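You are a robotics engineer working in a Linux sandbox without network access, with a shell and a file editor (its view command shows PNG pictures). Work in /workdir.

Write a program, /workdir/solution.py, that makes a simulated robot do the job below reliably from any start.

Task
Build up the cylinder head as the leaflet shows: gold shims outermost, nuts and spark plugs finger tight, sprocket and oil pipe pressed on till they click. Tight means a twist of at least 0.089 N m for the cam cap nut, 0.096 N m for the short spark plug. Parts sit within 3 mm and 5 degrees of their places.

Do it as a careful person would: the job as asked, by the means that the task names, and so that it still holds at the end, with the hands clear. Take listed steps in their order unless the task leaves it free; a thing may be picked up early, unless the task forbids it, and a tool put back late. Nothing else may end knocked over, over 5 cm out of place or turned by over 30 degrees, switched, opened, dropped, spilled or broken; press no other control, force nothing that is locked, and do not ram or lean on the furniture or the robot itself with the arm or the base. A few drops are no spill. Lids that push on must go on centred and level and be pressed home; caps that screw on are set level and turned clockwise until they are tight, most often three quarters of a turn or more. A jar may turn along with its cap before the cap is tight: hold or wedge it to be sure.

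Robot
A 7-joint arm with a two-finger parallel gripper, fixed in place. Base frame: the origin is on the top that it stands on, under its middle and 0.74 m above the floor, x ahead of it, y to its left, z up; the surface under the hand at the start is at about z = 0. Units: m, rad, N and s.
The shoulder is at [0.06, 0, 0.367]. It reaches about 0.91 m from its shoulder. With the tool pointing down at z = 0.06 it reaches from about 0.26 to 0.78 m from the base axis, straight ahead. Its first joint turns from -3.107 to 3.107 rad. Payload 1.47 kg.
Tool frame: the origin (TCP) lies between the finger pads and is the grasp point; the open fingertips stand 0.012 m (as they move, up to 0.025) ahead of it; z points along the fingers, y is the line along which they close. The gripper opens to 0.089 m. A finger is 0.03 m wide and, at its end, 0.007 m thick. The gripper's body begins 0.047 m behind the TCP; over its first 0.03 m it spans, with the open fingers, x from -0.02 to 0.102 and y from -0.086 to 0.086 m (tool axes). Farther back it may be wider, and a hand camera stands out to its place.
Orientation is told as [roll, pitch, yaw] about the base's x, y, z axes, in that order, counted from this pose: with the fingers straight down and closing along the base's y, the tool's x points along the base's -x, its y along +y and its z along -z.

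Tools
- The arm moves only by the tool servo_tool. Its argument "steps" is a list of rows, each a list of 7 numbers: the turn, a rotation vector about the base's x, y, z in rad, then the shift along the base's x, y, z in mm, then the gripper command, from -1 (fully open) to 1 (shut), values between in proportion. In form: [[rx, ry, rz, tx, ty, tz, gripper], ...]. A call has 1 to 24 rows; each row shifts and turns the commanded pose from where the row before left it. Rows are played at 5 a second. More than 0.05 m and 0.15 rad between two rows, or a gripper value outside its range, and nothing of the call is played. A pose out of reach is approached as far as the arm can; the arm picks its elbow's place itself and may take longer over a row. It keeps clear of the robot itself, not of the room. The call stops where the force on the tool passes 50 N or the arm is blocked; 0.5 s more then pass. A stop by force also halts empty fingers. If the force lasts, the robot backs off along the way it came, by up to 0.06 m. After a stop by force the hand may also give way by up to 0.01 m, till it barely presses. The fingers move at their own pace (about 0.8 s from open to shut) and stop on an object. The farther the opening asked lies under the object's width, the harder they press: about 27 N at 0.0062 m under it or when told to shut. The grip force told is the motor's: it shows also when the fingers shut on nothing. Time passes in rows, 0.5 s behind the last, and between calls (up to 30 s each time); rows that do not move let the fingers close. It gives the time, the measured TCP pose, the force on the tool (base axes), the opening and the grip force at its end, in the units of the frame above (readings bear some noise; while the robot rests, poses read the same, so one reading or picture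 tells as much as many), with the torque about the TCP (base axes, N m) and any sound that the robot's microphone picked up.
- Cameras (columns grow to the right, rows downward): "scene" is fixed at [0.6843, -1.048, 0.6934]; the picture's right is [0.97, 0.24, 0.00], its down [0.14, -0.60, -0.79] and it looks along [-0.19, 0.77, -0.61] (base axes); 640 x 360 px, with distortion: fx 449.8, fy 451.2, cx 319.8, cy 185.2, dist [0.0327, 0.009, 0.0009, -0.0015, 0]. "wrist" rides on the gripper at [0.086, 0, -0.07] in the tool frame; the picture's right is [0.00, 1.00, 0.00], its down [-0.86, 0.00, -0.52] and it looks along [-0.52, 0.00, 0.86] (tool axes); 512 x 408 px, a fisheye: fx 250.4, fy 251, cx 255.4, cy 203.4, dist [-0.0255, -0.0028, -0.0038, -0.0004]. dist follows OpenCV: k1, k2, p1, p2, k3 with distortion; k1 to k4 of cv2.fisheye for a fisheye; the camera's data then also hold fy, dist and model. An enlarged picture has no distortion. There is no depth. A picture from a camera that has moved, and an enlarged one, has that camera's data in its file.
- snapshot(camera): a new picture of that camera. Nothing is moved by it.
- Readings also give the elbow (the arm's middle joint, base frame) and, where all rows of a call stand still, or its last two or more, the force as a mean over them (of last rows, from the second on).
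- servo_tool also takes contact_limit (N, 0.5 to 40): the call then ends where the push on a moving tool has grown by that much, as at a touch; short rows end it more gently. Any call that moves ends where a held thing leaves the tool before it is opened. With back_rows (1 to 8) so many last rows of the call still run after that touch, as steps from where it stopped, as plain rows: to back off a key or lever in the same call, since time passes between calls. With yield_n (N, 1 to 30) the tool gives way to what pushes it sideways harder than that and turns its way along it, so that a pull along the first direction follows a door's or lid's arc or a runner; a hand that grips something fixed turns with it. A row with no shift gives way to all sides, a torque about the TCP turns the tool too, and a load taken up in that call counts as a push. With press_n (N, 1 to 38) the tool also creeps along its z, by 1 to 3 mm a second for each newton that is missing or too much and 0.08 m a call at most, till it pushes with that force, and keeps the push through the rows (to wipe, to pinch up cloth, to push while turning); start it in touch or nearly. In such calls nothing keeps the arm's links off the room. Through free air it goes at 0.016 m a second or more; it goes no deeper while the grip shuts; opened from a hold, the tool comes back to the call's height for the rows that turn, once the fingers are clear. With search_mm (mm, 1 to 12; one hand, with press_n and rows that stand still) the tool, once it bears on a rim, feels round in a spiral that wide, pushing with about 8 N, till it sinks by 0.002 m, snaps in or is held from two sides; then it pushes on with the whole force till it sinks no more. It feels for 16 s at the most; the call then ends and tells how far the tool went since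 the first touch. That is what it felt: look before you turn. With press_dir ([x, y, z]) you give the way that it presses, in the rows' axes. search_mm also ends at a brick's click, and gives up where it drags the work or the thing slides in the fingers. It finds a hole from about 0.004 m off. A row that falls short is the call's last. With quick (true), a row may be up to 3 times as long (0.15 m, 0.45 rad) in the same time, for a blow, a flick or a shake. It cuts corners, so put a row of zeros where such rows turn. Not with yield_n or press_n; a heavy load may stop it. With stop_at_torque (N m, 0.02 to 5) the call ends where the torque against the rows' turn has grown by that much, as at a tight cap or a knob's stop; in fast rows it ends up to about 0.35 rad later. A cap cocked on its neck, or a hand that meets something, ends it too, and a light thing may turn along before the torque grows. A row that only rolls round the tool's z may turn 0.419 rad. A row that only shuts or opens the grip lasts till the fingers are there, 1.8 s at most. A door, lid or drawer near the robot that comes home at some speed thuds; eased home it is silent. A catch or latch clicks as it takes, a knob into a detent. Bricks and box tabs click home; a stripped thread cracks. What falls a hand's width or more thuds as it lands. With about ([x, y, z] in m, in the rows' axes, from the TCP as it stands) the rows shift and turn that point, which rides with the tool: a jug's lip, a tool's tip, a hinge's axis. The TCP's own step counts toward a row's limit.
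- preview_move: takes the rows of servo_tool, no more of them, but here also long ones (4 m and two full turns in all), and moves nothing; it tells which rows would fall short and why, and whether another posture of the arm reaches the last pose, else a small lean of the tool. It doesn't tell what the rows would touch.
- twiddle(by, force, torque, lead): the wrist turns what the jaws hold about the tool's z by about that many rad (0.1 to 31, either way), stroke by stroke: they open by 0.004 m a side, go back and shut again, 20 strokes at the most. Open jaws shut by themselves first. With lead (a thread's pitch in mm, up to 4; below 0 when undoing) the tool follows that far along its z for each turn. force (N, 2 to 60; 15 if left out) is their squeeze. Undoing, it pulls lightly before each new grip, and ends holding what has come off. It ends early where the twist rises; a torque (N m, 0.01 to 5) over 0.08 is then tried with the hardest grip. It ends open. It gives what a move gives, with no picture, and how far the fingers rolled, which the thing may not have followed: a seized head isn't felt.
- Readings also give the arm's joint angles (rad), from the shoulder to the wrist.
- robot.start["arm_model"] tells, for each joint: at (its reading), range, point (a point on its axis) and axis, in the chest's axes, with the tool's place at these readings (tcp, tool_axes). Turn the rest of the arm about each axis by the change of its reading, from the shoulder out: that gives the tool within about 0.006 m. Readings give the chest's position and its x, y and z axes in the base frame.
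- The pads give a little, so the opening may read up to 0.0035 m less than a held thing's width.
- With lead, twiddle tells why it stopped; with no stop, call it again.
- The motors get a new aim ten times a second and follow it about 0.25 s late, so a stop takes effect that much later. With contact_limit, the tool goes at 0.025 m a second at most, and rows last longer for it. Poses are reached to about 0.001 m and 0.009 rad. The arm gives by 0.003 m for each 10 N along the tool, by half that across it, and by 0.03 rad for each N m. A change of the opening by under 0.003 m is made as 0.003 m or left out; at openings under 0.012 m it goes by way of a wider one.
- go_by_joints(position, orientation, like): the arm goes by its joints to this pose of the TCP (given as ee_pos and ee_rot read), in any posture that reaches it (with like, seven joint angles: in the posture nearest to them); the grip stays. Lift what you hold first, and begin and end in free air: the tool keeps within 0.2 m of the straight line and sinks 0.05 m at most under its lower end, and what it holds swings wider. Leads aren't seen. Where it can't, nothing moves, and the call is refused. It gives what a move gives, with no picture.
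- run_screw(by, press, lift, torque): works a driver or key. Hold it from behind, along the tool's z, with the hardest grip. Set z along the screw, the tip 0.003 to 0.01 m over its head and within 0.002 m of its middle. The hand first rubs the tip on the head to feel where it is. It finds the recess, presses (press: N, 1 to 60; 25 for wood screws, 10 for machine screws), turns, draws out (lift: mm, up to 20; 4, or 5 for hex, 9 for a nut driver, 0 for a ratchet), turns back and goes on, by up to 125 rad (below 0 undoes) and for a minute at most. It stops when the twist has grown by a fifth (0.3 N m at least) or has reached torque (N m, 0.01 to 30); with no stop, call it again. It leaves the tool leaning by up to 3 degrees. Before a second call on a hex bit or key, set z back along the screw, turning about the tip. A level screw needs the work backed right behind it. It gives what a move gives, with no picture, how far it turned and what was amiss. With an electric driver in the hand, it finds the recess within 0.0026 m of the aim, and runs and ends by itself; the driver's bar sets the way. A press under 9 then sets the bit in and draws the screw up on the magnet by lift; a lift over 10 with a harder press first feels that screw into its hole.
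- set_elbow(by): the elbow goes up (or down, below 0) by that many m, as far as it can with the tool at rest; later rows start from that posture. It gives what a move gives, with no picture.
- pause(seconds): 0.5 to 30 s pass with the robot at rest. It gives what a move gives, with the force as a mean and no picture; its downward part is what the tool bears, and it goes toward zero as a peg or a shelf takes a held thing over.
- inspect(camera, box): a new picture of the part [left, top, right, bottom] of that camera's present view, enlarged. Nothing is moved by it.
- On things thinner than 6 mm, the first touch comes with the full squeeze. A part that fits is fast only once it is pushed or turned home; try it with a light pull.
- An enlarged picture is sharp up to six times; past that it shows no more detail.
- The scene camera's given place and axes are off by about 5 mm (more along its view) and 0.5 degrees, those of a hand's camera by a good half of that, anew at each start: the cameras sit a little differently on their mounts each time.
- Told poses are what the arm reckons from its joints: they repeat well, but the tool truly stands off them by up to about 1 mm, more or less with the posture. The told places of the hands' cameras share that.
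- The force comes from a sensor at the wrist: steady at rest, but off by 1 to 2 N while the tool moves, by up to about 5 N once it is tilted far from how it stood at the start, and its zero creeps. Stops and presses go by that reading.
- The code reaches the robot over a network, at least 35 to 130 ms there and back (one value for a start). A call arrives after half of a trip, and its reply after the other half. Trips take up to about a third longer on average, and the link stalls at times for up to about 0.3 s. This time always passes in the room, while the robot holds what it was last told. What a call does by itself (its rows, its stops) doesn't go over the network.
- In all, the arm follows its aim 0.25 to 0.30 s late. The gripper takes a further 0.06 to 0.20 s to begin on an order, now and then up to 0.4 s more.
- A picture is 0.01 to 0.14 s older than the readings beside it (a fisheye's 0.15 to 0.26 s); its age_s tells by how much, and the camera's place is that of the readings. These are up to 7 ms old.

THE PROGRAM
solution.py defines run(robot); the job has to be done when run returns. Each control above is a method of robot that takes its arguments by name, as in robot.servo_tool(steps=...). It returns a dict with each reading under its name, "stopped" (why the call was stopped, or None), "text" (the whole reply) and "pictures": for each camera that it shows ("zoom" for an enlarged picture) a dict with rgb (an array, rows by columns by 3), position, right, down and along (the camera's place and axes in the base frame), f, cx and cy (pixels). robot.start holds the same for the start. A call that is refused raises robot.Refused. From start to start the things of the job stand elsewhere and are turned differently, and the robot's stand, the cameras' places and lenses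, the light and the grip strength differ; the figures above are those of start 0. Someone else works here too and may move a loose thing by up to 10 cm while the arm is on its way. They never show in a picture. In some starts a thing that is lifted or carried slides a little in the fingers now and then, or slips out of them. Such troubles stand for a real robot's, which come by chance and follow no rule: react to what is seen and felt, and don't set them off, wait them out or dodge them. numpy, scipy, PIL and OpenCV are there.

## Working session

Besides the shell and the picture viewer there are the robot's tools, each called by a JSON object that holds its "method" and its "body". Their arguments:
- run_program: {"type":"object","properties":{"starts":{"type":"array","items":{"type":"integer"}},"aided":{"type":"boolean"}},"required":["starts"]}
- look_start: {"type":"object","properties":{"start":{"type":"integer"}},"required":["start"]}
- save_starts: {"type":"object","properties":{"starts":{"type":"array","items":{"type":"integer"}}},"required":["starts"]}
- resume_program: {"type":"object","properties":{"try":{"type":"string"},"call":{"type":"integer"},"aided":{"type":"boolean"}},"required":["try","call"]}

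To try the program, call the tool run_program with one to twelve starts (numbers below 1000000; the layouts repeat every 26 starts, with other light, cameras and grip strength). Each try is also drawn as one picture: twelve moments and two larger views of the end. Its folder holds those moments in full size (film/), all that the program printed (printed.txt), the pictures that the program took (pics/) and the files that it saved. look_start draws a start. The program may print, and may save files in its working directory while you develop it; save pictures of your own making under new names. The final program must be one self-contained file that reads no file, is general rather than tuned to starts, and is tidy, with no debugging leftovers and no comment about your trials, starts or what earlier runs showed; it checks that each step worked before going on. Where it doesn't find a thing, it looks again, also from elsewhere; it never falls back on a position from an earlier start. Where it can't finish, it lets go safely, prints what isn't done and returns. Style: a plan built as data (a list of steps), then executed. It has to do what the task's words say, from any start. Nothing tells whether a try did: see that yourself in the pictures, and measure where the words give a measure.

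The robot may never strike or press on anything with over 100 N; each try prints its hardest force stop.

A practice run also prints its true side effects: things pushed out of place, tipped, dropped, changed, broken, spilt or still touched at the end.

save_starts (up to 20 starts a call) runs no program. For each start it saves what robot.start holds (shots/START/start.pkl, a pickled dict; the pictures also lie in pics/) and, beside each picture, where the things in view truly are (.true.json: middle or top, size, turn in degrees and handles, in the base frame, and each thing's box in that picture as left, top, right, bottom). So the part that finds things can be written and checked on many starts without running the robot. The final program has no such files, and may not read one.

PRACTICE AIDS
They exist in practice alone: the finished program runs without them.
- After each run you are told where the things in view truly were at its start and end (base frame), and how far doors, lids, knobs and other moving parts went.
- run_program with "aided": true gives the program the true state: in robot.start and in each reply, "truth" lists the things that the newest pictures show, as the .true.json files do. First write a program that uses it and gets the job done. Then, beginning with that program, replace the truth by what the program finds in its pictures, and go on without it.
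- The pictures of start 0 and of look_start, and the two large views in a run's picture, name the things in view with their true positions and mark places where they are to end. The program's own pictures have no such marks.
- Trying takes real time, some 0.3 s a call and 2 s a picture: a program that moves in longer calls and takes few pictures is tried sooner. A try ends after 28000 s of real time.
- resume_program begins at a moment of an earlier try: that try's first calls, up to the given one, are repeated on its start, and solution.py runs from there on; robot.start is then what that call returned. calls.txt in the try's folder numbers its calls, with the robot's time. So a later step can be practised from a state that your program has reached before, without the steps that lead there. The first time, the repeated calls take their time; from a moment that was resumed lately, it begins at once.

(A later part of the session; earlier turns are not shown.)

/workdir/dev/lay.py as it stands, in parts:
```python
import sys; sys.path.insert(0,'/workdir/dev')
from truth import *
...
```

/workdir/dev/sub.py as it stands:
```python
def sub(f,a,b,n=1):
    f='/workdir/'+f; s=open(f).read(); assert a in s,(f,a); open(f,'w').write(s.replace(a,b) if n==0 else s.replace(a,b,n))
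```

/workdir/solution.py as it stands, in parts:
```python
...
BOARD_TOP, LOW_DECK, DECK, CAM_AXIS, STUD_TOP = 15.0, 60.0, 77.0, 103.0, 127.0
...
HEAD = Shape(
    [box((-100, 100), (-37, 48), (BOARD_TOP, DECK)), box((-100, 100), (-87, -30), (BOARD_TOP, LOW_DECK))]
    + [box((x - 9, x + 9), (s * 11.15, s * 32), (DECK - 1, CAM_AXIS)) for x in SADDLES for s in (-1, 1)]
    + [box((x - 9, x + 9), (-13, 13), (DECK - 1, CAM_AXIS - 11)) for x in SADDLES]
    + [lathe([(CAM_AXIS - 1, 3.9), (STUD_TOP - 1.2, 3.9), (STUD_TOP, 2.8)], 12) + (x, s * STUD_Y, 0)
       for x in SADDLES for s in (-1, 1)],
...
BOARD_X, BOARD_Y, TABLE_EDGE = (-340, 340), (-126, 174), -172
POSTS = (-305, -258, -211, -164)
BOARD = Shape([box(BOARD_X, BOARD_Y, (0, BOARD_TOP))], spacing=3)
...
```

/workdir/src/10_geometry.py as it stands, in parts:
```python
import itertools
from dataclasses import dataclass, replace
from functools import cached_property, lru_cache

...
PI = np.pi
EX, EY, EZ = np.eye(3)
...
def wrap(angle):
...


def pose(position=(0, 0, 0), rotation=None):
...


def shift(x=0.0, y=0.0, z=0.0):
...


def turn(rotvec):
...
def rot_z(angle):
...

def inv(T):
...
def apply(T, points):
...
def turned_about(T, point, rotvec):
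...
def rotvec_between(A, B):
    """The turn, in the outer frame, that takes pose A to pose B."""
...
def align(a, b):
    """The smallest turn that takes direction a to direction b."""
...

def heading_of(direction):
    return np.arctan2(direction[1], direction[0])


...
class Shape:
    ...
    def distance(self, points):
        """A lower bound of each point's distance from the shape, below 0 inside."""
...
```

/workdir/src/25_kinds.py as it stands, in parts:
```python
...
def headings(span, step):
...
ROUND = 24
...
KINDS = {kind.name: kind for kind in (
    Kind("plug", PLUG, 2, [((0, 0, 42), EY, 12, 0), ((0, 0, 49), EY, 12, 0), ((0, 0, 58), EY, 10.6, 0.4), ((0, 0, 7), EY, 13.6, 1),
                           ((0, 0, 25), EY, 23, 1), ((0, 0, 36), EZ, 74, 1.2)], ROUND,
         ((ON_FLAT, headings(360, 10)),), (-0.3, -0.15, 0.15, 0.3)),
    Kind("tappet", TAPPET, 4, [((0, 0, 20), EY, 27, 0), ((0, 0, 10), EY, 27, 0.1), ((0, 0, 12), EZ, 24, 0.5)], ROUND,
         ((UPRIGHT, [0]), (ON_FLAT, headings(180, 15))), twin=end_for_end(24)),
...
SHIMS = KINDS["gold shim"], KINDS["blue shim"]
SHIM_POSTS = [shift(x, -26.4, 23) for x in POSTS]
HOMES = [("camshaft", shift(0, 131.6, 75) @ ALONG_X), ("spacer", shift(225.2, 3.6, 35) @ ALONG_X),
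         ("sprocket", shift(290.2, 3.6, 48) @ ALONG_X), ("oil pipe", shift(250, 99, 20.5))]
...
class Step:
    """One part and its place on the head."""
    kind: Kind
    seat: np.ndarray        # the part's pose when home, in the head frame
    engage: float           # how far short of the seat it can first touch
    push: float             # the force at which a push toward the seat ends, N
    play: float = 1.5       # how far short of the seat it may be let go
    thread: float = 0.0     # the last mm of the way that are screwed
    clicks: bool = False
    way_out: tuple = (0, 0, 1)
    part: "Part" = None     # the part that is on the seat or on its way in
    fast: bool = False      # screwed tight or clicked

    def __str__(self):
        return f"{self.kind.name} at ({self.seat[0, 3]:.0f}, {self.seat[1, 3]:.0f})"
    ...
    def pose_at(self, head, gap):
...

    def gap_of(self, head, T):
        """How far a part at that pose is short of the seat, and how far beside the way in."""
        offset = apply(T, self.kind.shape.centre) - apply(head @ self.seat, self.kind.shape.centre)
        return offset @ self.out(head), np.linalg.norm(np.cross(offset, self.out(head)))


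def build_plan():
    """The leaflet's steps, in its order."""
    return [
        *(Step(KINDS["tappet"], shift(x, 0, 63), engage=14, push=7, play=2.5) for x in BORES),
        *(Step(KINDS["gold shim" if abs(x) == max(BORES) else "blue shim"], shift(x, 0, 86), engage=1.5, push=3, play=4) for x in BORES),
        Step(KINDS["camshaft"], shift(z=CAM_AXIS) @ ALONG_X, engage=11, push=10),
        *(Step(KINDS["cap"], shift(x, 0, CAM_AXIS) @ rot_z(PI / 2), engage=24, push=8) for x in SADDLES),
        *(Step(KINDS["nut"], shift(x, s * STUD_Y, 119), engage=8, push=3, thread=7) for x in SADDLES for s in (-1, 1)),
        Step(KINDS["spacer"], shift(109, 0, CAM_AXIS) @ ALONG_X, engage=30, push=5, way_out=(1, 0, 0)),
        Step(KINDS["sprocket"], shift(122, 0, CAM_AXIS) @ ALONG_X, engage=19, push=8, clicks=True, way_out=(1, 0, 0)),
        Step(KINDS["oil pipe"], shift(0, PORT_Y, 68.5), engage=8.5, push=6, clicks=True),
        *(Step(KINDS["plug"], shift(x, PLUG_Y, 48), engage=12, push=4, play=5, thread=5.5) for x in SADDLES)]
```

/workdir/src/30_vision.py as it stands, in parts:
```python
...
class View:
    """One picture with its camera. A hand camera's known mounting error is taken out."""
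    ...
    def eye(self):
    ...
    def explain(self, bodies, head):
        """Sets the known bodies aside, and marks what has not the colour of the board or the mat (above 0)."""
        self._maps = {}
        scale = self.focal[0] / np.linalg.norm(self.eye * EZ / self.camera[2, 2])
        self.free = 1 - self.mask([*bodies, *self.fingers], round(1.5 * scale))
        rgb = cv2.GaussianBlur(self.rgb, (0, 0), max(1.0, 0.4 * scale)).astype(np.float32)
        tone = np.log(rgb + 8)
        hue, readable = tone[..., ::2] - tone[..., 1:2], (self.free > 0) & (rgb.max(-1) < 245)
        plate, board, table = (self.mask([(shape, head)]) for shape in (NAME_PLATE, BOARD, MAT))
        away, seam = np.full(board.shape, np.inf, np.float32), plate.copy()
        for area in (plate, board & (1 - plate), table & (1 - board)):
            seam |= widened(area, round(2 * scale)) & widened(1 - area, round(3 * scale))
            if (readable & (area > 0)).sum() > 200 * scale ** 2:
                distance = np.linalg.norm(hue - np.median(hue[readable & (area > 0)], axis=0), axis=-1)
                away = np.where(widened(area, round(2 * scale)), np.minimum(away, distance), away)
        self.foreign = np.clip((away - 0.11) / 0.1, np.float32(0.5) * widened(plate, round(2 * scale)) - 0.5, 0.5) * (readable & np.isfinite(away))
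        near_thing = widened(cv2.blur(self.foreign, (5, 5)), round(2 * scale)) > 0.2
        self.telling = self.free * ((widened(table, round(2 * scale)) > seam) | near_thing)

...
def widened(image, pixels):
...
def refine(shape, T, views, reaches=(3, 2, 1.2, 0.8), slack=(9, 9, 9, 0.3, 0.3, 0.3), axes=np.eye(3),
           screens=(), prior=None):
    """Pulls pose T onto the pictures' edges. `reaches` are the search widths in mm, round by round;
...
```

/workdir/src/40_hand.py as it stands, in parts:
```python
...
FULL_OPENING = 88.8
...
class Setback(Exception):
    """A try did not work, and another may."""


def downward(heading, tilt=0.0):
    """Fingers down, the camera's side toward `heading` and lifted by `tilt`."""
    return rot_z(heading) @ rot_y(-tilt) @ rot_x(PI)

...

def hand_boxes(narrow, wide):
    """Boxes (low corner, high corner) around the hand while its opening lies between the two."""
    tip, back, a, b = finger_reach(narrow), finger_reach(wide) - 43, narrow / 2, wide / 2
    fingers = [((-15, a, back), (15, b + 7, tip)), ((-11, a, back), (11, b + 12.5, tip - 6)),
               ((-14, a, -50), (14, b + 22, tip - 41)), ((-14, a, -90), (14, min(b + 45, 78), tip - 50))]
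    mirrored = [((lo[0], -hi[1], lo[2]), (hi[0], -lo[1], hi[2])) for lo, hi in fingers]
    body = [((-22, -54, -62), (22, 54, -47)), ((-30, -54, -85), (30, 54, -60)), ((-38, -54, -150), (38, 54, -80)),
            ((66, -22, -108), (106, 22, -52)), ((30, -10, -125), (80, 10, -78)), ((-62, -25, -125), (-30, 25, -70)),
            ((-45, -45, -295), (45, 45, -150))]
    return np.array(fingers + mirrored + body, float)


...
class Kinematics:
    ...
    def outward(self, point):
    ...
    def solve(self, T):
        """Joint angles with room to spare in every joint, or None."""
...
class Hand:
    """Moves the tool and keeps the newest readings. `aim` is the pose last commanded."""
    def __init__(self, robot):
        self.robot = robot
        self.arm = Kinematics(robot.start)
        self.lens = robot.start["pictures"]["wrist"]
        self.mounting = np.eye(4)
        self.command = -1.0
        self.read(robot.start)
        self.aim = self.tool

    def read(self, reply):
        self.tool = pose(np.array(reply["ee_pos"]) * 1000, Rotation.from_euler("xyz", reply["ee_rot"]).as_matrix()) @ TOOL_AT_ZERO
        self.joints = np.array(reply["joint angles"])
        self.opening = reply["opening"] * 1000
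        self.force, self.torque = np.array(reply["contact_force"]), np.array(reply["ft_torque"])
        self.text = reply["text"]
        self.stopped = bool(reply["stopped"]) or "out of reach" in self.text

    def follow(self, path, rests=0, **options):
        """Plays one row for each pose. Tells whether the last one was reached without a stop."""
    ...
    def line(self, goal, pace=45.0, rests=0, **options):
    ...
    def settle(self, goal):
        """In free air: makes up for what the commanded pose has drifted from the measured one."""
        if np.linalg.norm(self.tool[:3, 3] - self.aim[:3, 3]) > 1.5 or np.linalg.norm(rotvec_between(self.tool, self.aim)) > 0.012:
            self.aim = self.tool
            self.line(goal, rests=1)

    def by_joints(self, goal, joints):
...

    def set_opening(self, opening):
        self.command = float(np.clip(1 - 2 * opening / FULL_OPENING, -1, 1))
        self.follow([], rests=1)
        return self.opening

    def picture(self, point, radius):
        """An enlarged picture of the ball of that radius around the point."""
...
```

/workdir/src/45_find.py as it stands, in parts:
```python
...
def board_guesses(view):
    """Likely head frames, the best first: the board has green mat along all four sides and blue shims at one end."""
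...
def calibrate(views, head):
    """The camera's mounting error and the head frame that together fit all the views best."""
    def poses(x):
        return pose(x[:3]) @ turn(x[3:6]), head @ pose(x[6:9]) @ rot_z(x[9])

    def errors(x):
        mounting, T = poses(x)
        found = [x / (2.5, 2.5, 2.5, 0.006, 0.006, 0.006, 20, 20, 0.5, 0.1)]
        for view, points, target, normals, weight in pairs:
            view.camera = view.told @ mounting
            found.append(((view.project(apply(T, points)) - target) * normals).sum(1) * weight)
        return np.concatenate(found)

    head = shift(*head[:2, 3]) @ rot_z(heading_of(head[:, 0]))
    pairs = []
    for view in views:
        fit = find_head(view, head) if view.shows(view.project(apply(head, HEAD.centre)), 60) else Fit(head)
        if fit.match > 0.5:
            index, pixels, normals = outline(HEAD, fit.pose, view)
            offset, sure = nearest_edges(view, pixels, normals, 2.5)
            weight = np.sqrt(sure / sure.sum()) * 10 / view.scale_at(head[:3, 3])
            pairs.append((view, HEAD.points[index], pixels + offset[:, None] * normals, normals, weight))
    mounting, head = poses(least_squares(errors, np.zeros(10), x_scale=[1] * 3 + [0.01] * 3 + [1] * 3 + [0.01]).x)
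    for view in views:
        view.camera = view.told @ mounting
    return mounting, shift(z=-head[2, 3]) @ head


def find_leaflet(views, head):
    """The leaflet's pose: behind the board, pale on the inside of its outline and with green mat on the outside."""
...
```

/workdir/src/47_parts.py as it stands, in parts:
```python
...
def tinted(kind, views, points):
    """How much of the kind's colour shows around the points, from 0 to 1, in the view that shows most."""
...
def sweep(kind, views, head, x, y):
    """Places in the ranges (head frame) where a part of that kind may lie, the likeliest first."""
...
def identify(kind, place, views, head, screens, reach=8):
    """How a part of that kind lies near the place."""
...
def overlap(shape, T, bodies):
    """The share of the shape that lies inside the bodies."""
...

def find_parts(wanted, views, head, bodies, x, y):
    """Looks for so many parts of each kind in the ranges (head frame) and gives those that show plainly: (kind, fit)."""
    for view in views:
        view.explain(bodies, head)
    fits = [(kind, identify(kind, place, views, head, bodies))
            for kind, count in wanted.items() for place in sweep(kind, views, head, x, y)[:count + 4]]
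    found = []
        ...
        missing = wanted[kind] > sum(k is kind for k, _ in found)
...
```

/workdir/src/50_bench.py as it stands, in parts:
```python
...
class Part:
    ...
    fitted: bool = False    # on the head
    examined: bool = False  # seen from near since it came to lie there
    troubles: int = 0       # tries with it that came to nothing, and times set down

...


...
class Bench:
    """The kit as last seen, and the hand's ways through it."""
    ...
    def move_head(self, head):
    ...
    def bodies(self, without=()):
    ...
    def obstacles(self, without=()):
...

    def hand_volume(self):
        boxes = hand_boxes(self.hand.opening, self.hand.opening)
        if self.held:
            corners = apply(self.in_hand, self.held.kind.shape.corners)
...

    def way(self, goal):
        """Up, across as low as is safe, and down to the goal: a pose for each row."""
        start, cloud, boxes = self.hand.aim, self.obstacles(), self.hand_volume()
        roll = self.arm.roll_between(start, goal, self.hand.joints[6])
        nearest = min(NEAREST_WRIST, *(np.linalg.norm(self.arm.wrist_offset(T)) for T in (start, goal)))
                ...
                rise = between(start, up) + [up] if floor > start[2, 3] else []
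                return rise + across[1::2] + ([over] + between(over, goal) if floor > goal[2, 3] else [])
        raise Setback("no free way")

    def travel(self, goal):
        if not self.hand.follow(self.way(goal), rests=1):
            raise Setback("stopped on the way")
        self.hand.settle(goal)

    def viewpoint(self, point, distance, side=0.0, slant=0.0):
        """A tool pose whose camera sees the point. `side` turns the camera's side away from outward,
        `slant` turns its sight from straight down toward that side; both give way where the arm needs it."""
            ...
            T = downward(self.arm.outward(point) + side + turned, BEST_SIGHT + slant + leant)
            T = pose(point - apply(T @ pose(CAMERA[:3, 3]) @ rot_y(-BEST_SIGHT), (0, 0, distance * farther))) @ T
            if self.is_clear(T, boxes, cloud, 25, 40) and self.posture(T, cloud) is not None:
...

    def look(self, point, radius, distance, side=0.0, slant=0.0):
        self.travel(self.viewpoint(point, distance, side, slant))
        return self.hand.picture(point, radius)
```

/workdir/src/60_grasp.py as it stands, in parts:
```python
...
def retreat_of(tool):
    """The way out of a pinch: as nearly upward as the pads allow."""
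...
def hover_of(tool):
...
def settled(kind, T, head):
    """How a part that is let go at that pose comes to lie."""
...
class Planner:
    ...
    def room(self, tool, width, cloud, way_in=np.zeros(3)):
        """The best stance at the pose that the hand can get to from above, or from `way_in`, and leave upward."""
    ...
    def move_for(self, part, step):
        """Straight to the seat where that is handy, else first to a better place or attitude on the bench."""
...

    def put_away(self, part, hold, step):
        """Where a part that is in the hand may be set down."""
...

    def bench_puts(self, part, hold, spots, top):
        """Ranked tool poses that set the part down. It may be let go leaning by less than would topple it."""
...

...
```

```bash
cd /workdir; cat > /tmp/ed2.py <<'E'
import sys; sys.path.insert(0,'/workdir/dev')
from sub import sub
sub('src/25_kinds.py',"play: float = 1.5 ","play: float = 2.2 ")
sub('src/25_kinds.py',"engage=19, push=8, clicks=True,","engage=19, push=8, play=3.5, clicks=True,")
sub('src/25_kinds.py',"engage=8.5, push=6, clicks=True","engage=8.5, push=6, play=3.5, clicks=True")
H='src/40_hand.py'
sub(H,'''    """A try did not work, and another may."""
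''','''    """A try did not work, and another may."""


class DeadEnd(Exception):
    """No further try is of use."""
''')
sub(H,'''        self.command = -1.0
''','''        self.command = -1.0
        self.clicks = 0
''')
sub(H,'''        self.force, self.torque = np.array(reply["contact_force"]), np.array(reply["ft_torque"])
        self.text = reply["text"]
''','''        self.force = np.array(reply["contact_force"])
        self.text = reply["text"]
        self.clicks += bool(re.search("heard:.*(snap|click)", self.text))
''')
sub(H,'''    def set_opening(self, opening):
        self.command = float(np.clip(1 - 2 * opening / FULL_OPENING, -1, 1))
        self.follow([], rests=1)
        return self.opening
''','''    def advance(self, goal, pace, force):
        """Goes to the goal unless something holds the tool up; a mere brush doesn't end the move."""
        for _ in range(4):
            before = self.tool[:3, 3]
            if self.line(goal, pace, contact_limit=force) or np.linalg.norm(self.tool[:3, 3] - before) < 1:
                break

    def ease(self, free_force):
        """Gives way until the force is as it was in free air."""
        for _ in range(3):
            push = self.force - free_force
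            if np.linalg.norm(push) > 3:
                self.line(pose(push / 3.3) @ self.aim, 5, rests=1)

    def set_opening(self, opening):
        self.command = grip_command(opening)
        self.follow([], rests=1)

    def twiddle(self, angle, torque, lead):
        """Tells how far the fingers rolled, and whether the twist ended it. The jaws are left open."""
        self.read(self.robot.twiddle(by=angle, force=15, torque=torque, lead=lead))
        self.aim, self.command = self.tool, grip_command(self.opening)
        rolled = re.search(r"fingers rolled: (-?[\\d.]+)", self.text)
        return float(rolled[1]) if rolled else 0.0, "rose to the torque" in self.text
''')
sub(H,'''def hand_boxes(''','''def grip_command(opening):
    return float(np.clip(1 - 2 * opening / FULL_OPENING, -1, 1))


def hand_boxes(''')
sub('src/10_geometry.py','import itertools\n','import itertools\nimport re\n')
sub('src/10_geometry.py','''def heading_of(direction):''','''def distance(A, B):
    return np.linalg.norm(A[:3, 3] - B[:3, 3])


def nearest_to(T, poses):
    """That of the poses which is turned least from T."""
    return poses[np.argmax((poses[:, :3, :3] * T[:3, :3]).sum((1, 2)))]


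def levelled(T):
    return shift(*T[:2, 3]) @ rot_z(heading_of(T[:, 0]))


def heading_of(direction):''')
sub('src/45_find.py','head = shift(*head[:2, 3]) @ rot_z(heading_of(head[:, 0]))','head = levelled(head)')
sub('src/30_vision.py','''                distance = np.linalg.norm(hue - np.median(hue[readable & (area > 0)], axis=0), axis=-1)
                away = np.where(widened(area, round(2 * scale)), np.minimum(away, distance), away)''','''                off = np.linalg.norm(hue - np.median(hue[readable & (area > 0)], axis=0), axis=-1)
                away = np.where(widened(area, round(2 * scale)), np.minimum(away, off), away)''')
sub(H,"if np.linalg.norm(self.tool[:3, 3] - self.aim[:3, 3]) > 1.5 or","if distance(self.tool, self.aim) > 1.5 or")
sub(H,'''            before = self.tool[:3, 3]
            if self.line(goal, pace, contact_limit=force) or np.linalg.norm(self.tool[:3, 3] - before) < 1:''','''            before = self.tool
            if self.line(goal, pace, contact_limit=force) or distance(self.tool, before) < 1 or distance(self.tool, goal) < 1:''')
B='src/50_bench.py'
sub(B,"    examined: bool = False  # seen from near since it came to lie there\n","    looks: int = 0          # how often it was examined where it now lies\n")
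sub(B,'''    def hand_volume(self):
        boxes = hand_boxes(self.hand.opening, self.hand.opening)
''','''    def hand_volume(self, opening=None):
        boxes = hand_boxes(*sorted((self.hand.opening, opening or self.hand.opening)))
''')
sub(B,'''    def way(self, goal):
        """Up, across as low as is safe, and down to the goal: a pose for each row."""
        start, cloud, boxes = self.hand.aim, self.obstacles(), self.hand_volume()
''','''    def way(self, goal, opening):
        """The way up, and the way on to the goal, across as low as is safe: a pose for each row."""
        start, cloud, boxes = self.hand.aim, self.obstacles(), self.hand_volume(opening)
''')
sub(B,"return rise + across[1::2] +","return rise, across[1::2] +")
sub(B,'''    def travel(self, goal):
        if not self.hand.follow(self.way(goal), rests=1):
            raise Setback("stopped on the way")
        self.hand.settle(goal)
''','''    def travel(self, goal, opening=None):
        """Goes to the pose. The fingers take the opening where they have room for it."""
        hand = self.hand
        rise, onward = self.way(goal, opening)
        if opening and abs(opening - hand.opening) > 0.7 and hand.follow(rise):
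            if abs(opening - hand.opening) < 3.5:   # the fingers make no small changes
                hand.set_opening(opening + 7)
            hand.set_opening(opening)
            rise = []
        if not hand.follow(rise + onward, rests=1):
            raise Setback("stopped on the way")
        hand.settle(goal)
''')
sub(B,'''    def viewpoint(self, point, distance, side=0.0, slant=0.0):
        """A tool pose whose camera sees the point.''','''    def viewpoint(self, point, away, side=0.0, slant=0.0):
        """A tool pose whose camera sees the point.''')
sub(B,"(0, 0, distance * farther)","(0, 0, away * farther)")
sub(B,'''    def look(self, point, radius, distance, side=0.0, slant=0.0):
        self.travel(self.viewpoint(point, distance, side, slant))''','''    def look(self, point, radius, away, side=0.0, slant=0.0):
        self.travel(self.viewpoint(point, away, side, slant))''')
P='src/47_parts.py'
s=open('/workdir/'+P).read(); s=s[:s.index('def find_parts(')]
s+='''def find_parts(wanted, views, head, bodies, x, y, convinces):
    """Looks for so many parts of each kind in the ranges (head frame) and gives the likeliest: (kind, fit)."""
    for view in views:
        view.explain(bodies, head)
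    fits = [(kind, identify(kind, place, views, head, bodies))
            for kind, count in wanted.items() for place in sweep(kind, views, head, x, y)[:count + 4]]
    found = []
    for kind, fit in sorted(fits, key=lambda f: -f[1].evidence / np.sqrt(f[0].shape.girth)):
        others = bodies + [(BOARD, head)] + [(k.shape, f.pose) for k, f in found]
        missing = wanted[kind] > sum(k is kind for k, _ in found)
        if missing and convinces(kind, fit) and overlap(kind.shape, fit.pose, others) < 0.25:
            found.append((kind, fit))
    return found


def right_way_round(kind, T, views, screens):
    """By how much the pictures speak for the pose rather than for its twin, in mm of edge."""
    return sum(sign * refine(kind.shape, pose_, [view], (1.2, 0.8, 0.4), (1, 1, 1, 0.02, 0.02, 0.02), screens=screens).evidence
               for view in views for sign, pose_ in ((1, T), (-1, T @ kind.twin)))
'''.replace('pose_','guess')
open('/workdir/'+P,'w').write(s)
G='src/60_grasp.py'
s=open('/workdir/'+G).read(); a=s.index('    def put_away('); b=s.index('    def bench_puts(')
open('/workdir/'+G,'w').write(s[:a]+s[b:])
E
python3 /tmp/ed2.py
cat > src/55_scout.py <<'E'

# ---------------------------------------------------------------- looking around

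SEARCH_AREA = (-400, 400), (TABLE_EDGE + 2, 230)
STATIONS = [(0, -90), (160, -90), (320, -90), (320, 135), (160, 135), (0, 135), (-160, 135), (-320, 135), (-320, -90), (-160, -90)]
PLAIN, DOUBTFUL = 0.06, -0.04   # evidence for a part, as a share of its girth
SEEN = 0.45                     # the match at which a thing counts as being where it is expected
HOME = 2.0                      # the gap at which a part counts as seated


class Scout:
    """Finds the kit and keeps the bench's picture of it up to date."""

    def __init__(self, bench):
        self.bench, self.hand = bench, bench.hand
        self.mistaken = []      # parts that were not there when looked at from near

    def find_head(self):
        bench, hand = self.bench, self.hand
        hand.line(shift(z=max(0, 345 - hand.aim[2, 3])) @ hand.aim)
        for bench.head in board_guesses(View(hand.robot.start["pictures"]["scene"])):
            middle = apply(bench.head, (0, -20, DECK))
            above = bench.viewpoint(middle, 400)
            hand.by_joints(above, hand.arm.solve(above))
            views = [hand.picture(middle, 160)]
            fit = find_head(views[0], bench.head)
            if fit.match > 0.55:
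                bench.head = levelled(fit.pose)
                views += [bench.look(apply(bench.head, (0, -20, DECK)), 125, 240, *way) for way in ((1.7, -0.3), (-1.7, 0.1))]
                hand.mounting, bench.head = calibrate(views, bench.head)
                return
        raise DeadEnd("the cylinder head was not found")

    def find_head_again(self):
        bench = self.bench
        fit = find_head(bench.look(apply(bench.head, (0, -20, DECK)), 170, 380), bench.head)
        if fit.match > SEEN and distance(fit.pose, bench.head) > 2.5:
            bench.move_head(levelled(fit.pose))

    def survey(self, side=0.0):
        """Looks over the whole bench for the parts that are missing."""
        bench, views, wide = self.bench, [], []
        for u, v in STATIONS:
            views.append(bench.look(apply(bench.head, (u, v, BOARD_TOP)), 165, 355, side))
            if bench.leaflet is None and v > 0 and abs(u) < 200:
                wide.append(self.hand.picture(apply(bench.head, (u, 270, BOARD_TOP)), 260))
        if wide:
            bench.leaflet = find_leaflet(wide, bench.head)
            bench.parts = [Part(KINDS[name], bench.head @ T, looks=1) for name, T in HOMES]
            for T in bench.head @ SHIM_POSTS:
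                shares = [tint_of(kind, T, views) for kind in SHIMS]
                if max(shares) > 0.3:
                    bench.parts.append(Part(SHIMS[np.argmax(shares)], T, looks=1))
        self.take_stock(views, *SEARCH_AREA, DOUBTFUL)

    def search_near(self, place):
        """Looks for missing parts as far around the place as a thing may be moved."""
        u, v, _ = apply(inv(self.bench.head), place)
        views = [self.bench.look(apply(self.bench.head, (u, v, BOARD_TOP)), 175, 355, side) for side in (-0.7, 0.7)]
        self.take_stock(views, (u - 150, u + 150), (max(v - 150, TABLE_EDGE + 2), v + 150), PLAIN)

    def take_stock(self, views, x, y, least):
        bench = self.bench

        def convinces(kind, fit):
            centre = apply(fit.pose, kind.shape.centre)
            mistakes = sum(part.kind is kind and np.linalg.norm(part.centre - centre) < 10 for part in self.mistaken)
            return fit.evidence > (least + 0.12 * mistakes ** 2) * kind.shape.girth

        wanted = {kind: kind.count - sum(part.kind is kind for part in bench.parts) for kind in KINDS.values() if kind.rests}
        for kind, fit in find_parts({kind: n for kind, n in wanted.items() if n}, views, bench.head, bench.bodies(), x, y, convinces):
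            bench.parts.append(Part(kind, fit.pose))

    def loose_part(self, kind):
        """A part of that kind that has been seen from near: one that gave no trouble, and stands upright if any does."""
        for side in (1.5, -1.5, 0.7, None):
            while loose := [part for part in self.bench.parts if part.kind is kind and not part.fitted]:
                part = min(loose, key=lambda part: part.troubles - 0.9 * abs(part.pose[2, 2]))
                if part.looks or self.examine(part):
                    return part
            if side:
                self.survey(side)
        raise DeadEnd(f"no {kind.name} was found")

    def lose(self, part):
        self.bench.parts.remove(part)
        self.search_near(part.centre)

    def examine(self, part):
        """Sees from two sides how a loose part lies. Tells whether it is there."""
        bench, kind, before = self.bench, part.kind, part.centre
        radius, others = kind.shape.radius + 25, bench.bodies([part])
        views = [bench.look(before, radius, 160 + radius, *way) for way in ((-0.8, -0.5), (0.8, -0.2))]
        for view in views:
            view.explain(others, bench.head)
        fit = refine(kind.shape, part.pose, views, (4, 3, 2, 1.2, 0.8), (3, 3, 0.3, 0.01, 0.01, 0.05), screens=others)
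        if kind.rests:
            other = identify(kind, before, views, bench.head, others, reach=10)
            fit = other if other.evidence > fit.evidence or not part.looks else fit
        if fit.evidence < PLAIN * kind.shape.girth or kind.tint and tint_of(kind, fit.pose, views) < 0.1:
            self.mistaken.append(part)
            self.lose(part)
            return False
        part.pose = fit.pose
        if kind.twin is not None:
            self.tell_ends(part, views)
        part.looks = 1 + part.looks * (np.linalg.norm(part.centre - before) < 3)
        return True

    def tell_ends(self, part, views):
        bench, others = self.bench, self.bench.bodies([part])
        vote = right_way_round(part.kind, part.pose, views, others)
        along = wrap(heading_of(part.pose[:, 2]) - bench.arm.outward(part.centre))
        for side, slant in itertools.product([wrap(2 * along) / 2], (-0.7, 0.6)):
            if abs(vote) < 25:
                vote += right_way_round(part.kind, part.pose, [bench.look(part.centre, 30, 180, side, slant)], others)
        if vote < 0:
            part.pose = part.pose @ part.kind.twin

    def track(self, part):
        """Corrects the pose of the part under the hand. Tells whether it is still there, as far as can be seen."""
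        shape = part.kind.shape
        view = self.hand.picture(part.centre, shape.radius + 15)
        fit = refine(shape, part.pose, [view], slack=(3, 3, 0.2, 0.01, 0.01, 0.03), screens=self.bench.bodies([part]))
        if fit.length < 2.5 * shape.radius:
            return True
        if fit.match < SEEN or part.kind.tint and tint_of(part.kind, fit.pose, [view]) < 0.05:
            return False
        part.pose = fit.pose
        return True

    def sight_grip(self):
        """Sees how the part sits in the fingers while it still lies where it was."""
        bench, shape = self.bench, self.bench.held.kind.shape
        view = self.hand.picture(apply(self.hand.tool @ bench.in_hand, shape.centre), shape.radius + 10)
        fit = refine(shape, view.tool @ bench.in_hand, [view], (2, 1.2, 0.8), (1.5, 1.5, 0.2, 0.01, 0.01, 0.01), screens=bench.bodies())
        if fit.match > SEEN:
            bench.in_hand = inv(view.tool) @ fit.pose

    def sight_slip(self, view):
        """Sees whether the held part has slid or swung between the pads."""
        bench, shape, axes = self.bench, self.bench.held.kind.shape, view.tool[:3, :3]
        T, screens, pinch = view.tool @ bench.in_hand, bench.bodies(), apply(view.tool, (0, 0, 18))
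        firm = refine(shape, T, [view], (1.2, 0.8), (0.15, 0.15, 0.15, 0.002, 0.002, 0.002), axes, screens)
        starts = [pose(-drop * retreat_of(view.tool)) @ turned_about(T, pinch, swing * axes[:, 1])
                  for drop, swing in ((0, 0), (3, 0), (7, 0), (0, 0.12), (0, -0.12))]
        slid = max((refine(shape, S, [view], slack=(1, 0.3, 3, 0.004, 0.15, 0.004), axes=axes, screens=screens) for S in starts),
                   key=lambda fit: fit.evidence)
        bench.in_hand = inv(view.tool) @ (slid if slid.match > max(firm.match + 0.12, SEEN) else firm).pose

    def sight_head(self, view):
        """The head frame as this picture shows it."""
        bench = self.bench
        screens = [(part.kind.shape, part.pose) for part in bench.parts if part.fitted and part is not bench.held]
        screens += [(bench.held.kind.shape, view.tool @ bench.in_hand)] if bench.held else []
        return refine(HEAD, bench.head, [view], (4, 3, 2, 1.2, 0.8), (3, 3, 0.3, 0.002, 0.002, 0.005), screens=screens)

    def sight_seat(self, step):
        """The head frame and the held part's pose, both from one picture."""
        bench, shape = self.bench, step.kind.shape
        view = self.hand.picture(apply(step.pose_at(bench.head, step.engage), shape.centre), max(65, shape.radius + 20))
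        self.sight_slip(view)
        fit = self.sight_head(view)
        if fit.match < 0.35:
            raise Setback("the head is not where it was")
        if distance(fit.pose, bench.head) > 2.5:
            bench.move_head(levelled(fit.pose))
        return fit.pose, view.tool @ bench.in_hand

    def gauge(self, step):
        """Sees how far the part that was let go is from its seat."""
        bench, part, shape = self.bench, step.part, step.kind.shape
        radius, others, views = max(50, shape.radius + 15), bench.bodies([part]), []
        gaps = np.linspace(0, max(step.gap_of(bench.head, part.pose)[0], step.thread, 3), 3)
        axes = turn(align(EZ, step.out(bench.head)))[:3, :3]
        for way in (None, (1.3, -0.5), (-1.3, -0.5)):
            view = bench.look(part.centre, radius, 150 + radius, *way) if way else self.hand.picture(part.centre, radius)
            head = self.sight_head(view)
            if head.match > 0.35:
                view.camera = bench.head @ inv(head.pose) @ view.camera
            views.append(view)
            starts = [step.pose_at(bench.head, gap) @ rot_z(roll) for gap in gaps for roll in headings(60 if step.thread else 1, 20)]
            fit = max((refine(shape, T, views, (2, 1.2, 0.8), (0.3, 0.3, 3, 0.01, 0.01, 0.01), axes, others) for T in starts),
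                      key=lambda fit: fit.evidence)
            seen = fit.match > SEEN and not (part.kind.tint and tint_of(part.kind, fit.pose, views) < 0.05)
            if seen and step.gap_of(bench.head, fit.pose)[0] < HOME + step.thread * (not step.fast):
                break
        if not seen:
            step.part, step.fast = None, False
            self.lose(part)
            raise Setback("it is not on its seat")
        part.pose = fit.pose
E
cat >> src/47_parts.py <<'E'


def tint_of(kind, T, views):
    return tinted(kind, views, apply(T, kind.shape.centre)[None, None]).item()
E
cat > src/70_fitter.py <<'E'

# ---------------------------------------------------------------- taking, fitting and fastening

TRIES = 12
LEAD, TIGHT = 1.25, 0.13    # the threads' pitch in mm, and the twist to end at in N m


class Fitter:
    def __init__(self, robot):
        self.hand = Hand(robot)
        self.bench = Bench(self.hand)
        self.scout, self.planner = Scout(self.bench), Planner(self.bench)
        self.troubles = (Setback, robot.Refused)
        self.move = None

    def is_done(self, step):
        return (step.part is not None and step.gap_of(self.bench.head, step.part.pose)[0] < HOME
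                and (step.fast or not (step.thread or step.clicks)))

    def carry_out(self, step):
        for _ in range(TRIES):
            try:
                self.recover(step)
                self.work_on(step)
            except self.troubles as trouble:
                print(f"{step}: {trouble}")
            if self.is_done(step) and not self.bench.held:
                return
        raise DeadEnd("too many tries came to nothing")

    def work_on(self, step):
        """Takes a part once, and brings it as near to the end of the step as that grip allows."""
        part = step.part or self.scout.loose_part(step.kind)
        self.move = move = self.planner.move_for(part, step)
        part.troubles += 1
        if move is None:
            raise Setback("there is no way to take it")
        self.pick_up(part)
        if not move.to_seat:
            self.set_down(move.put.tool @ inv(move.pick.tool) @ part.pose, move.put.opening)
            return
        clicks = self.hand.clicks
        self.insert(step)
        step.part, part.fitted = part, True
        if step.clicks:
            step.fast = self.click(step, clicks)
        if step.thread and move.hold.axial:
            step.fast = self.screw(step)
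        self.let_go(move.put.opening)
        self.scout.gauge(step)

    def pick_up(self, part):
        hand, bench, move = self.hand, self.bench, self.move
        meant = inv(move.pick.tool) @ part.pose
        bench.travel(hover_of(move.pick.tool), move.pick.opening)
        if not self.scout.track(part) and part.looks < 2 and not part.fitted:
            self.scout.examine(part)
            raise Setback("it is not as it was")
        tool = part.pose @ inv(meant)
        if distance(tool, move.pick.tool) > 2.5 and not self.planner.room(tool, move.hold.width, bench.obstacles([part])):
            raise Setback("it has shifted")
        hand.line(hover_of(tool))
        hand.advance(tool, 10, 5)
        reached = (hand.tool[:3, 3] - tool[:3, 3]) @ retreat_of(tool) < 2
        if reached:
            hand.set_opening(0)
        if not reached or not -3.5 < hand.opening - move.hold.width < 2.5:
            self.planner.shunned.append(tool)
            hand.set_opening(move.pick.opening)
            hand.line(hover_of(tool))
            part.looks = 0
            raise Setback("the fingers did not get it" if reached else "the fingers met something")
        offset = apply(inv(hand.tool), tool[:3, 3])
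        bench.held, bench.in_hand = part, shift(offset[0], 0, offset[2]) @ meant
        self.scout.sight_grip()
        if not part.fitted:
            hand.follow([shift(z=10) @ hand.aim, shift(z=10) @ hover_of(hand.aim)])
            self.check_held()

    def check_held(self):
        if self.hand.opening < self.move.hold.width - 4.5:
            raise Setback("it slipped out of the fingers")

    def set_down(self, goal, opening):
        hand, bench, part = self.hand, self.bench, self.bench.held
        bench.travel(hover_of(goal @ inv(bench.in_hand)))
        self.check_held()
        self.scout.sight_slip(hand.picture(apply(hand.tool @ bench.in_hand, part.kind.shape.centre), part.kind.shape.radius + 15))
        tool = goal @ inv(bench.in_hand)
        hand.line(pose(15 * retreat_of(tool)) @ tool)
        hand.advance(shift(z=-2) @ tool, 3, 4)
        self.let_go(opening)
        part.looks = 0
        if part.kind.rests:
            part.pose = settled(part.kind, part.pose, bench.head)

    def let_go(self, opening):
        hand, bench = self.hand, self.bench
        bench.held.pose = hand.tool @ bench.in_hand
        bench.held = None
        if hand.command > 0.99:
            hand.set_opening(opening)
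        hand.line(hover_of(hand.aim), rests=1)

    def insert(self, step):
        """Brings the held part in as far as it goes without being screwed or clicked."""
        hand, bench = self.hand, self.bench
        if step.part and (step.thread or self.push_in(step, bench.head)):
            return
        step.part, bench.held.fitted = None, False
        for _ in range(3):
            self.back_out(step)
            T = nearest_to(self.move.put.tool @ bench.in_hand, step.pose_at(bench.head, step.standoff) @ step.kind.symmetries)
            bench.travel(step.correction(self.move.put.tool @ bench.in_hand, T) @ self.move.put.tool)
            if self.push_in(step, self.line_up(step)):
                return
        self.planner.shunned.append(self.move.put.tool)
        raise Setback("it does not go in")

    def line_up(self, step):
        """Brings the held part square before its seat, just short of touching. Gives the head frame as seen from there."""
        for _ in range(4):
            self.check_held()
            head, T = self.scout.sight_seat(step)
            goal = nearest_to(T, step.pose_at(head, step.engage + 3) @ step.kind.symmetries)
            gap, aside = step.gap_of(head, T)
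            self.hand.line(step.correction(T, goal) @ self.hand.aim, 15, rests=1)
            if gap < step.engage + 6 and aside < 0.8:
                break
        return head

    def push_in(self, step, head):
        hand, out, free_force = self.hand, step.out(head), self.hand.force

        def gap():
            return step.gap_of(head, hand.tool @ self.bench.in_hand)[0]

        goal = pose(-out * (gap() - step.thread + 2)) @ hand.aim
        for _ in range(4):
            before = gap()
            hand.line(goal, 3 if step.engage > 10 else 1.5, contact_limit=step.push)
            if gap() < step.thread + step.play or before - gap() < 1:
                break
        if gap() > step.thread + step.play:
            hand.follow([], rests=2, press_n=10, search_mm=3, press_dir=(-out).tolist())
            hand.aim = hand.tool
        hand.ease(free_force)
        self.check_held()
        return gap() < step.thread + step.play

    def back_out(self, step):
        gap, aside = step.gap_of(self.bench.head, self.hand.tool @ self.bench.in_hand)
        if -5 < gap < step.standoff and aside < 12:
            self.hand.line(pose(step.out(self.bench.head) * (step.standoff - gap)) @ self.hand.aim, 10)

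    def click(self, step, clicks_before):
        hand, out, free_force = self.hand, step.out(self.bench.head), self.hand.force
        stiffness = 1.4 + 1.6 * (out @ hand.tool[:3, 2]) ** 2
        for force in (12, 20, 28):
            if hand.clicks == clicks_before:
                hand.line(pose(-out * (force / stiffness + 3)) @ hand.aim, 1.5, contact_limit=force)
                hand.ease(free_force)
        return hand.clicks > clicks_before

    def screw(self, step):
        hand = self.hand
        left = step.gap_of(self.bench.head, hand.tool @ self.bench.in_hand)[0] / LEAD * 2 * PI + 12
        while left > 1:
            rolled, tight = hand.twiddle(min(left, 25), TIGHT, LEAD)
            if tight:
                return True
            left -= max(rolled, 5)
        return False

    def recover(self, step):
        """Empties the hand after a try that came to nothing."""
        hand, bench, part = self.hand, self.bench, self.bench.held
        if part is None:
            return
        hand.aim = hand.tool
        if hand.opening < self.move.hold.width - 4.5:
            self.let_go(20)
            step.part = None
            self.scout.lose(part)
        elif part.fitted:
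            self.let_go(self.move.pick.opening)
        else:
            self.back_out(step)
            self.scout.find_head_again()
            self.set_down(part.pose, self.move.pick.opening)

    def withdraw(self, step):
        """Leaves the hand empty and well above the work."""
        try:
            self.recover(step)
        except self.troubles as trouble:
            print(f"{step}: {trouble}")
        self.hand.line(shift(z=max(0, 260 - self.hand.aim[2, 3])) @ self.hand.aim)


def run(robot):
    plan, fitter = build_plan(), Fitter(robot)
    step = plan[0]
    try:
        fitter.scout.find_head()
        fitter.scout.survey()
        for step in plan:
            fitter.carry_out(step)
    except (DeadEnd, *fitter.troubles) as trouble:
        print(f"Stopped: {trouble}.")
    fitter.withdraw(step)
    undone = [str(step) for step in plan if not fitter.is_done(step)]
    print("Not done: " + "; ".join(undone) if undone else "The cylinder head is built up.")
E
python3 - <<'E'
import sys; sys.path.insert(0,'/workdir/dev')
from sub import sub
sub('src/25_kinds.py','''    def gap_of(self, head, T):''','''    def correction(self, T, goal):
        """The move that takes the part from pose T to the goal; a round or threaded part keeps its roll."""
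        spin = align(T[:3, 2], goal[:3, 2]) if self.thread or self.kind.spins == ROUND else rotvec_between(T, goal)
        return pose(goal[:3, 3] - T[:3, 3]) @ turned_about(np.eye(4), T[:3, 3], spin)

    def gap_of(self, head, T):''')
sub('src/25_kinds.py',"SHIM_POSTS = [shift(x, -26.4, 23) for x in POSTS]","SHIM_POSTS = np.array([shift(x, -26.4, 23) for x in POSTS])")
E
./build.sh; python3 -m pyflakes solution.py 2>/dev/null; cat /tmp/t40.txt /tmp/a.txt /tmp/b.txt | cut -c1-250
```

```text
1786 solution.py
0 33s tappet(-308,-141) z1 3s down c2.4 w27 30/0>20/0 z1 | c0.1 w27 0/0>0/0
    nut(-38,98) z1 2s down c3.9 w15 -10/0>-9/0 z1 | c0.0 w13 0/0>0/0
    plug(199,139) z0 8s down c1.2 w12 0/0>0/0 z0 | c1.5 w12 -30/0>59/0
1 90s nut(119,-134) z-0 2s down c3.9 w15 0/0>61/0 z1 | c0.1 w13 0/0>0/0
    nut(-351,58) z-0 51s NONE
    plug(305,-142) z-0 18s down c2.6 w74 0/-4>0/0 z0 | down c1.3 w12 0/0>0/0 z0 | c1.7 w12 -30/0>59/0
3 38s tappet(-367,109) z-0 7s down c2.5 w27 40/0>-30/0 z1 | c0.1 w27 0/0>0/0
    nut(46,-113) z1 2s down c1.6 w13 0/0>0/0 z1 | c0.1 w13 0/0>0/0
8 52s tappet(-256,-161) z0 5s down c2.5 w27 49/0>-30/0 z1 | c0.1 w27 0/0>0/0
    tappet(-116,-163) z0 6s down c2.5 w27 39/0>-30/0 z1 | c0.1 w27 0/0>0/0
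    tappet(-1,-157) z0 8s down c3.1 w27 -9/-15>60/0 z1 | c0.1 w27 0/0>0/0
    nut(-364,2) z1 2s down c1.5 w13 19/0>19/0 z1 | c0.1 w13 0/0>0/0
    plug(210,-117) z-0 12s down c2.4 w74 0/-1>0/0 z0 | c2.9 w23 -30/0>59/0
    plug(178,-15) z-0 8s down c1.8 w12 29/0>20/0 z0 | c2.0 w12 -30/0>59/0
9 30s cap(-246,-159) z0 2s down c2.8 w64 -9/0>60/0 z1 | c0.1 w64 0/0>0/0
    plug(262,144) z-0 10s down c1.3 w12 0/-1>0/0 z-0 | c1.7 w12 -30/0>59/0
    plug(366,-76) z0 5s down c3.8 w12 39/0>29/0 z0 | c2.1 w12 -30/0>59/0
10 36s tappet(-160,-155) z0 6s down c3.2 w27 -9/14>60/0 z1 | c0.1 w27 0/0>0/0
    nut(-272,194) z0 2s down c4.9 w15 0/0>61/0 z1 | c0.0 w13 0/0>0/0
    plug(217,194) z-0 5s down c3.8 w13 -8/-2>-10/0 z0 | c2.1 w12 -30/0>59/0
11 46s tappet(-267,201) z-0 7s down c2.4 w27 -30/0>49/0 z1 | c0.1 w27 0/0>0/0
    tappet(-70,203) z0 19s down c11.4 w24 15/0>0/0 z0 | down c2.4 w27 -19/0>50/0 z1 | c0.1 w27 0/0>0/0
    nut(-23,181) z1 2s down c2.2 w15 0/0>0/0 z1 | c0.1 w13 0/0>0/0
    nut(56,158) z1 2s down c1.7 w13 0/0>0/0 z1 | c0.1 w13 0/0>0/0
```

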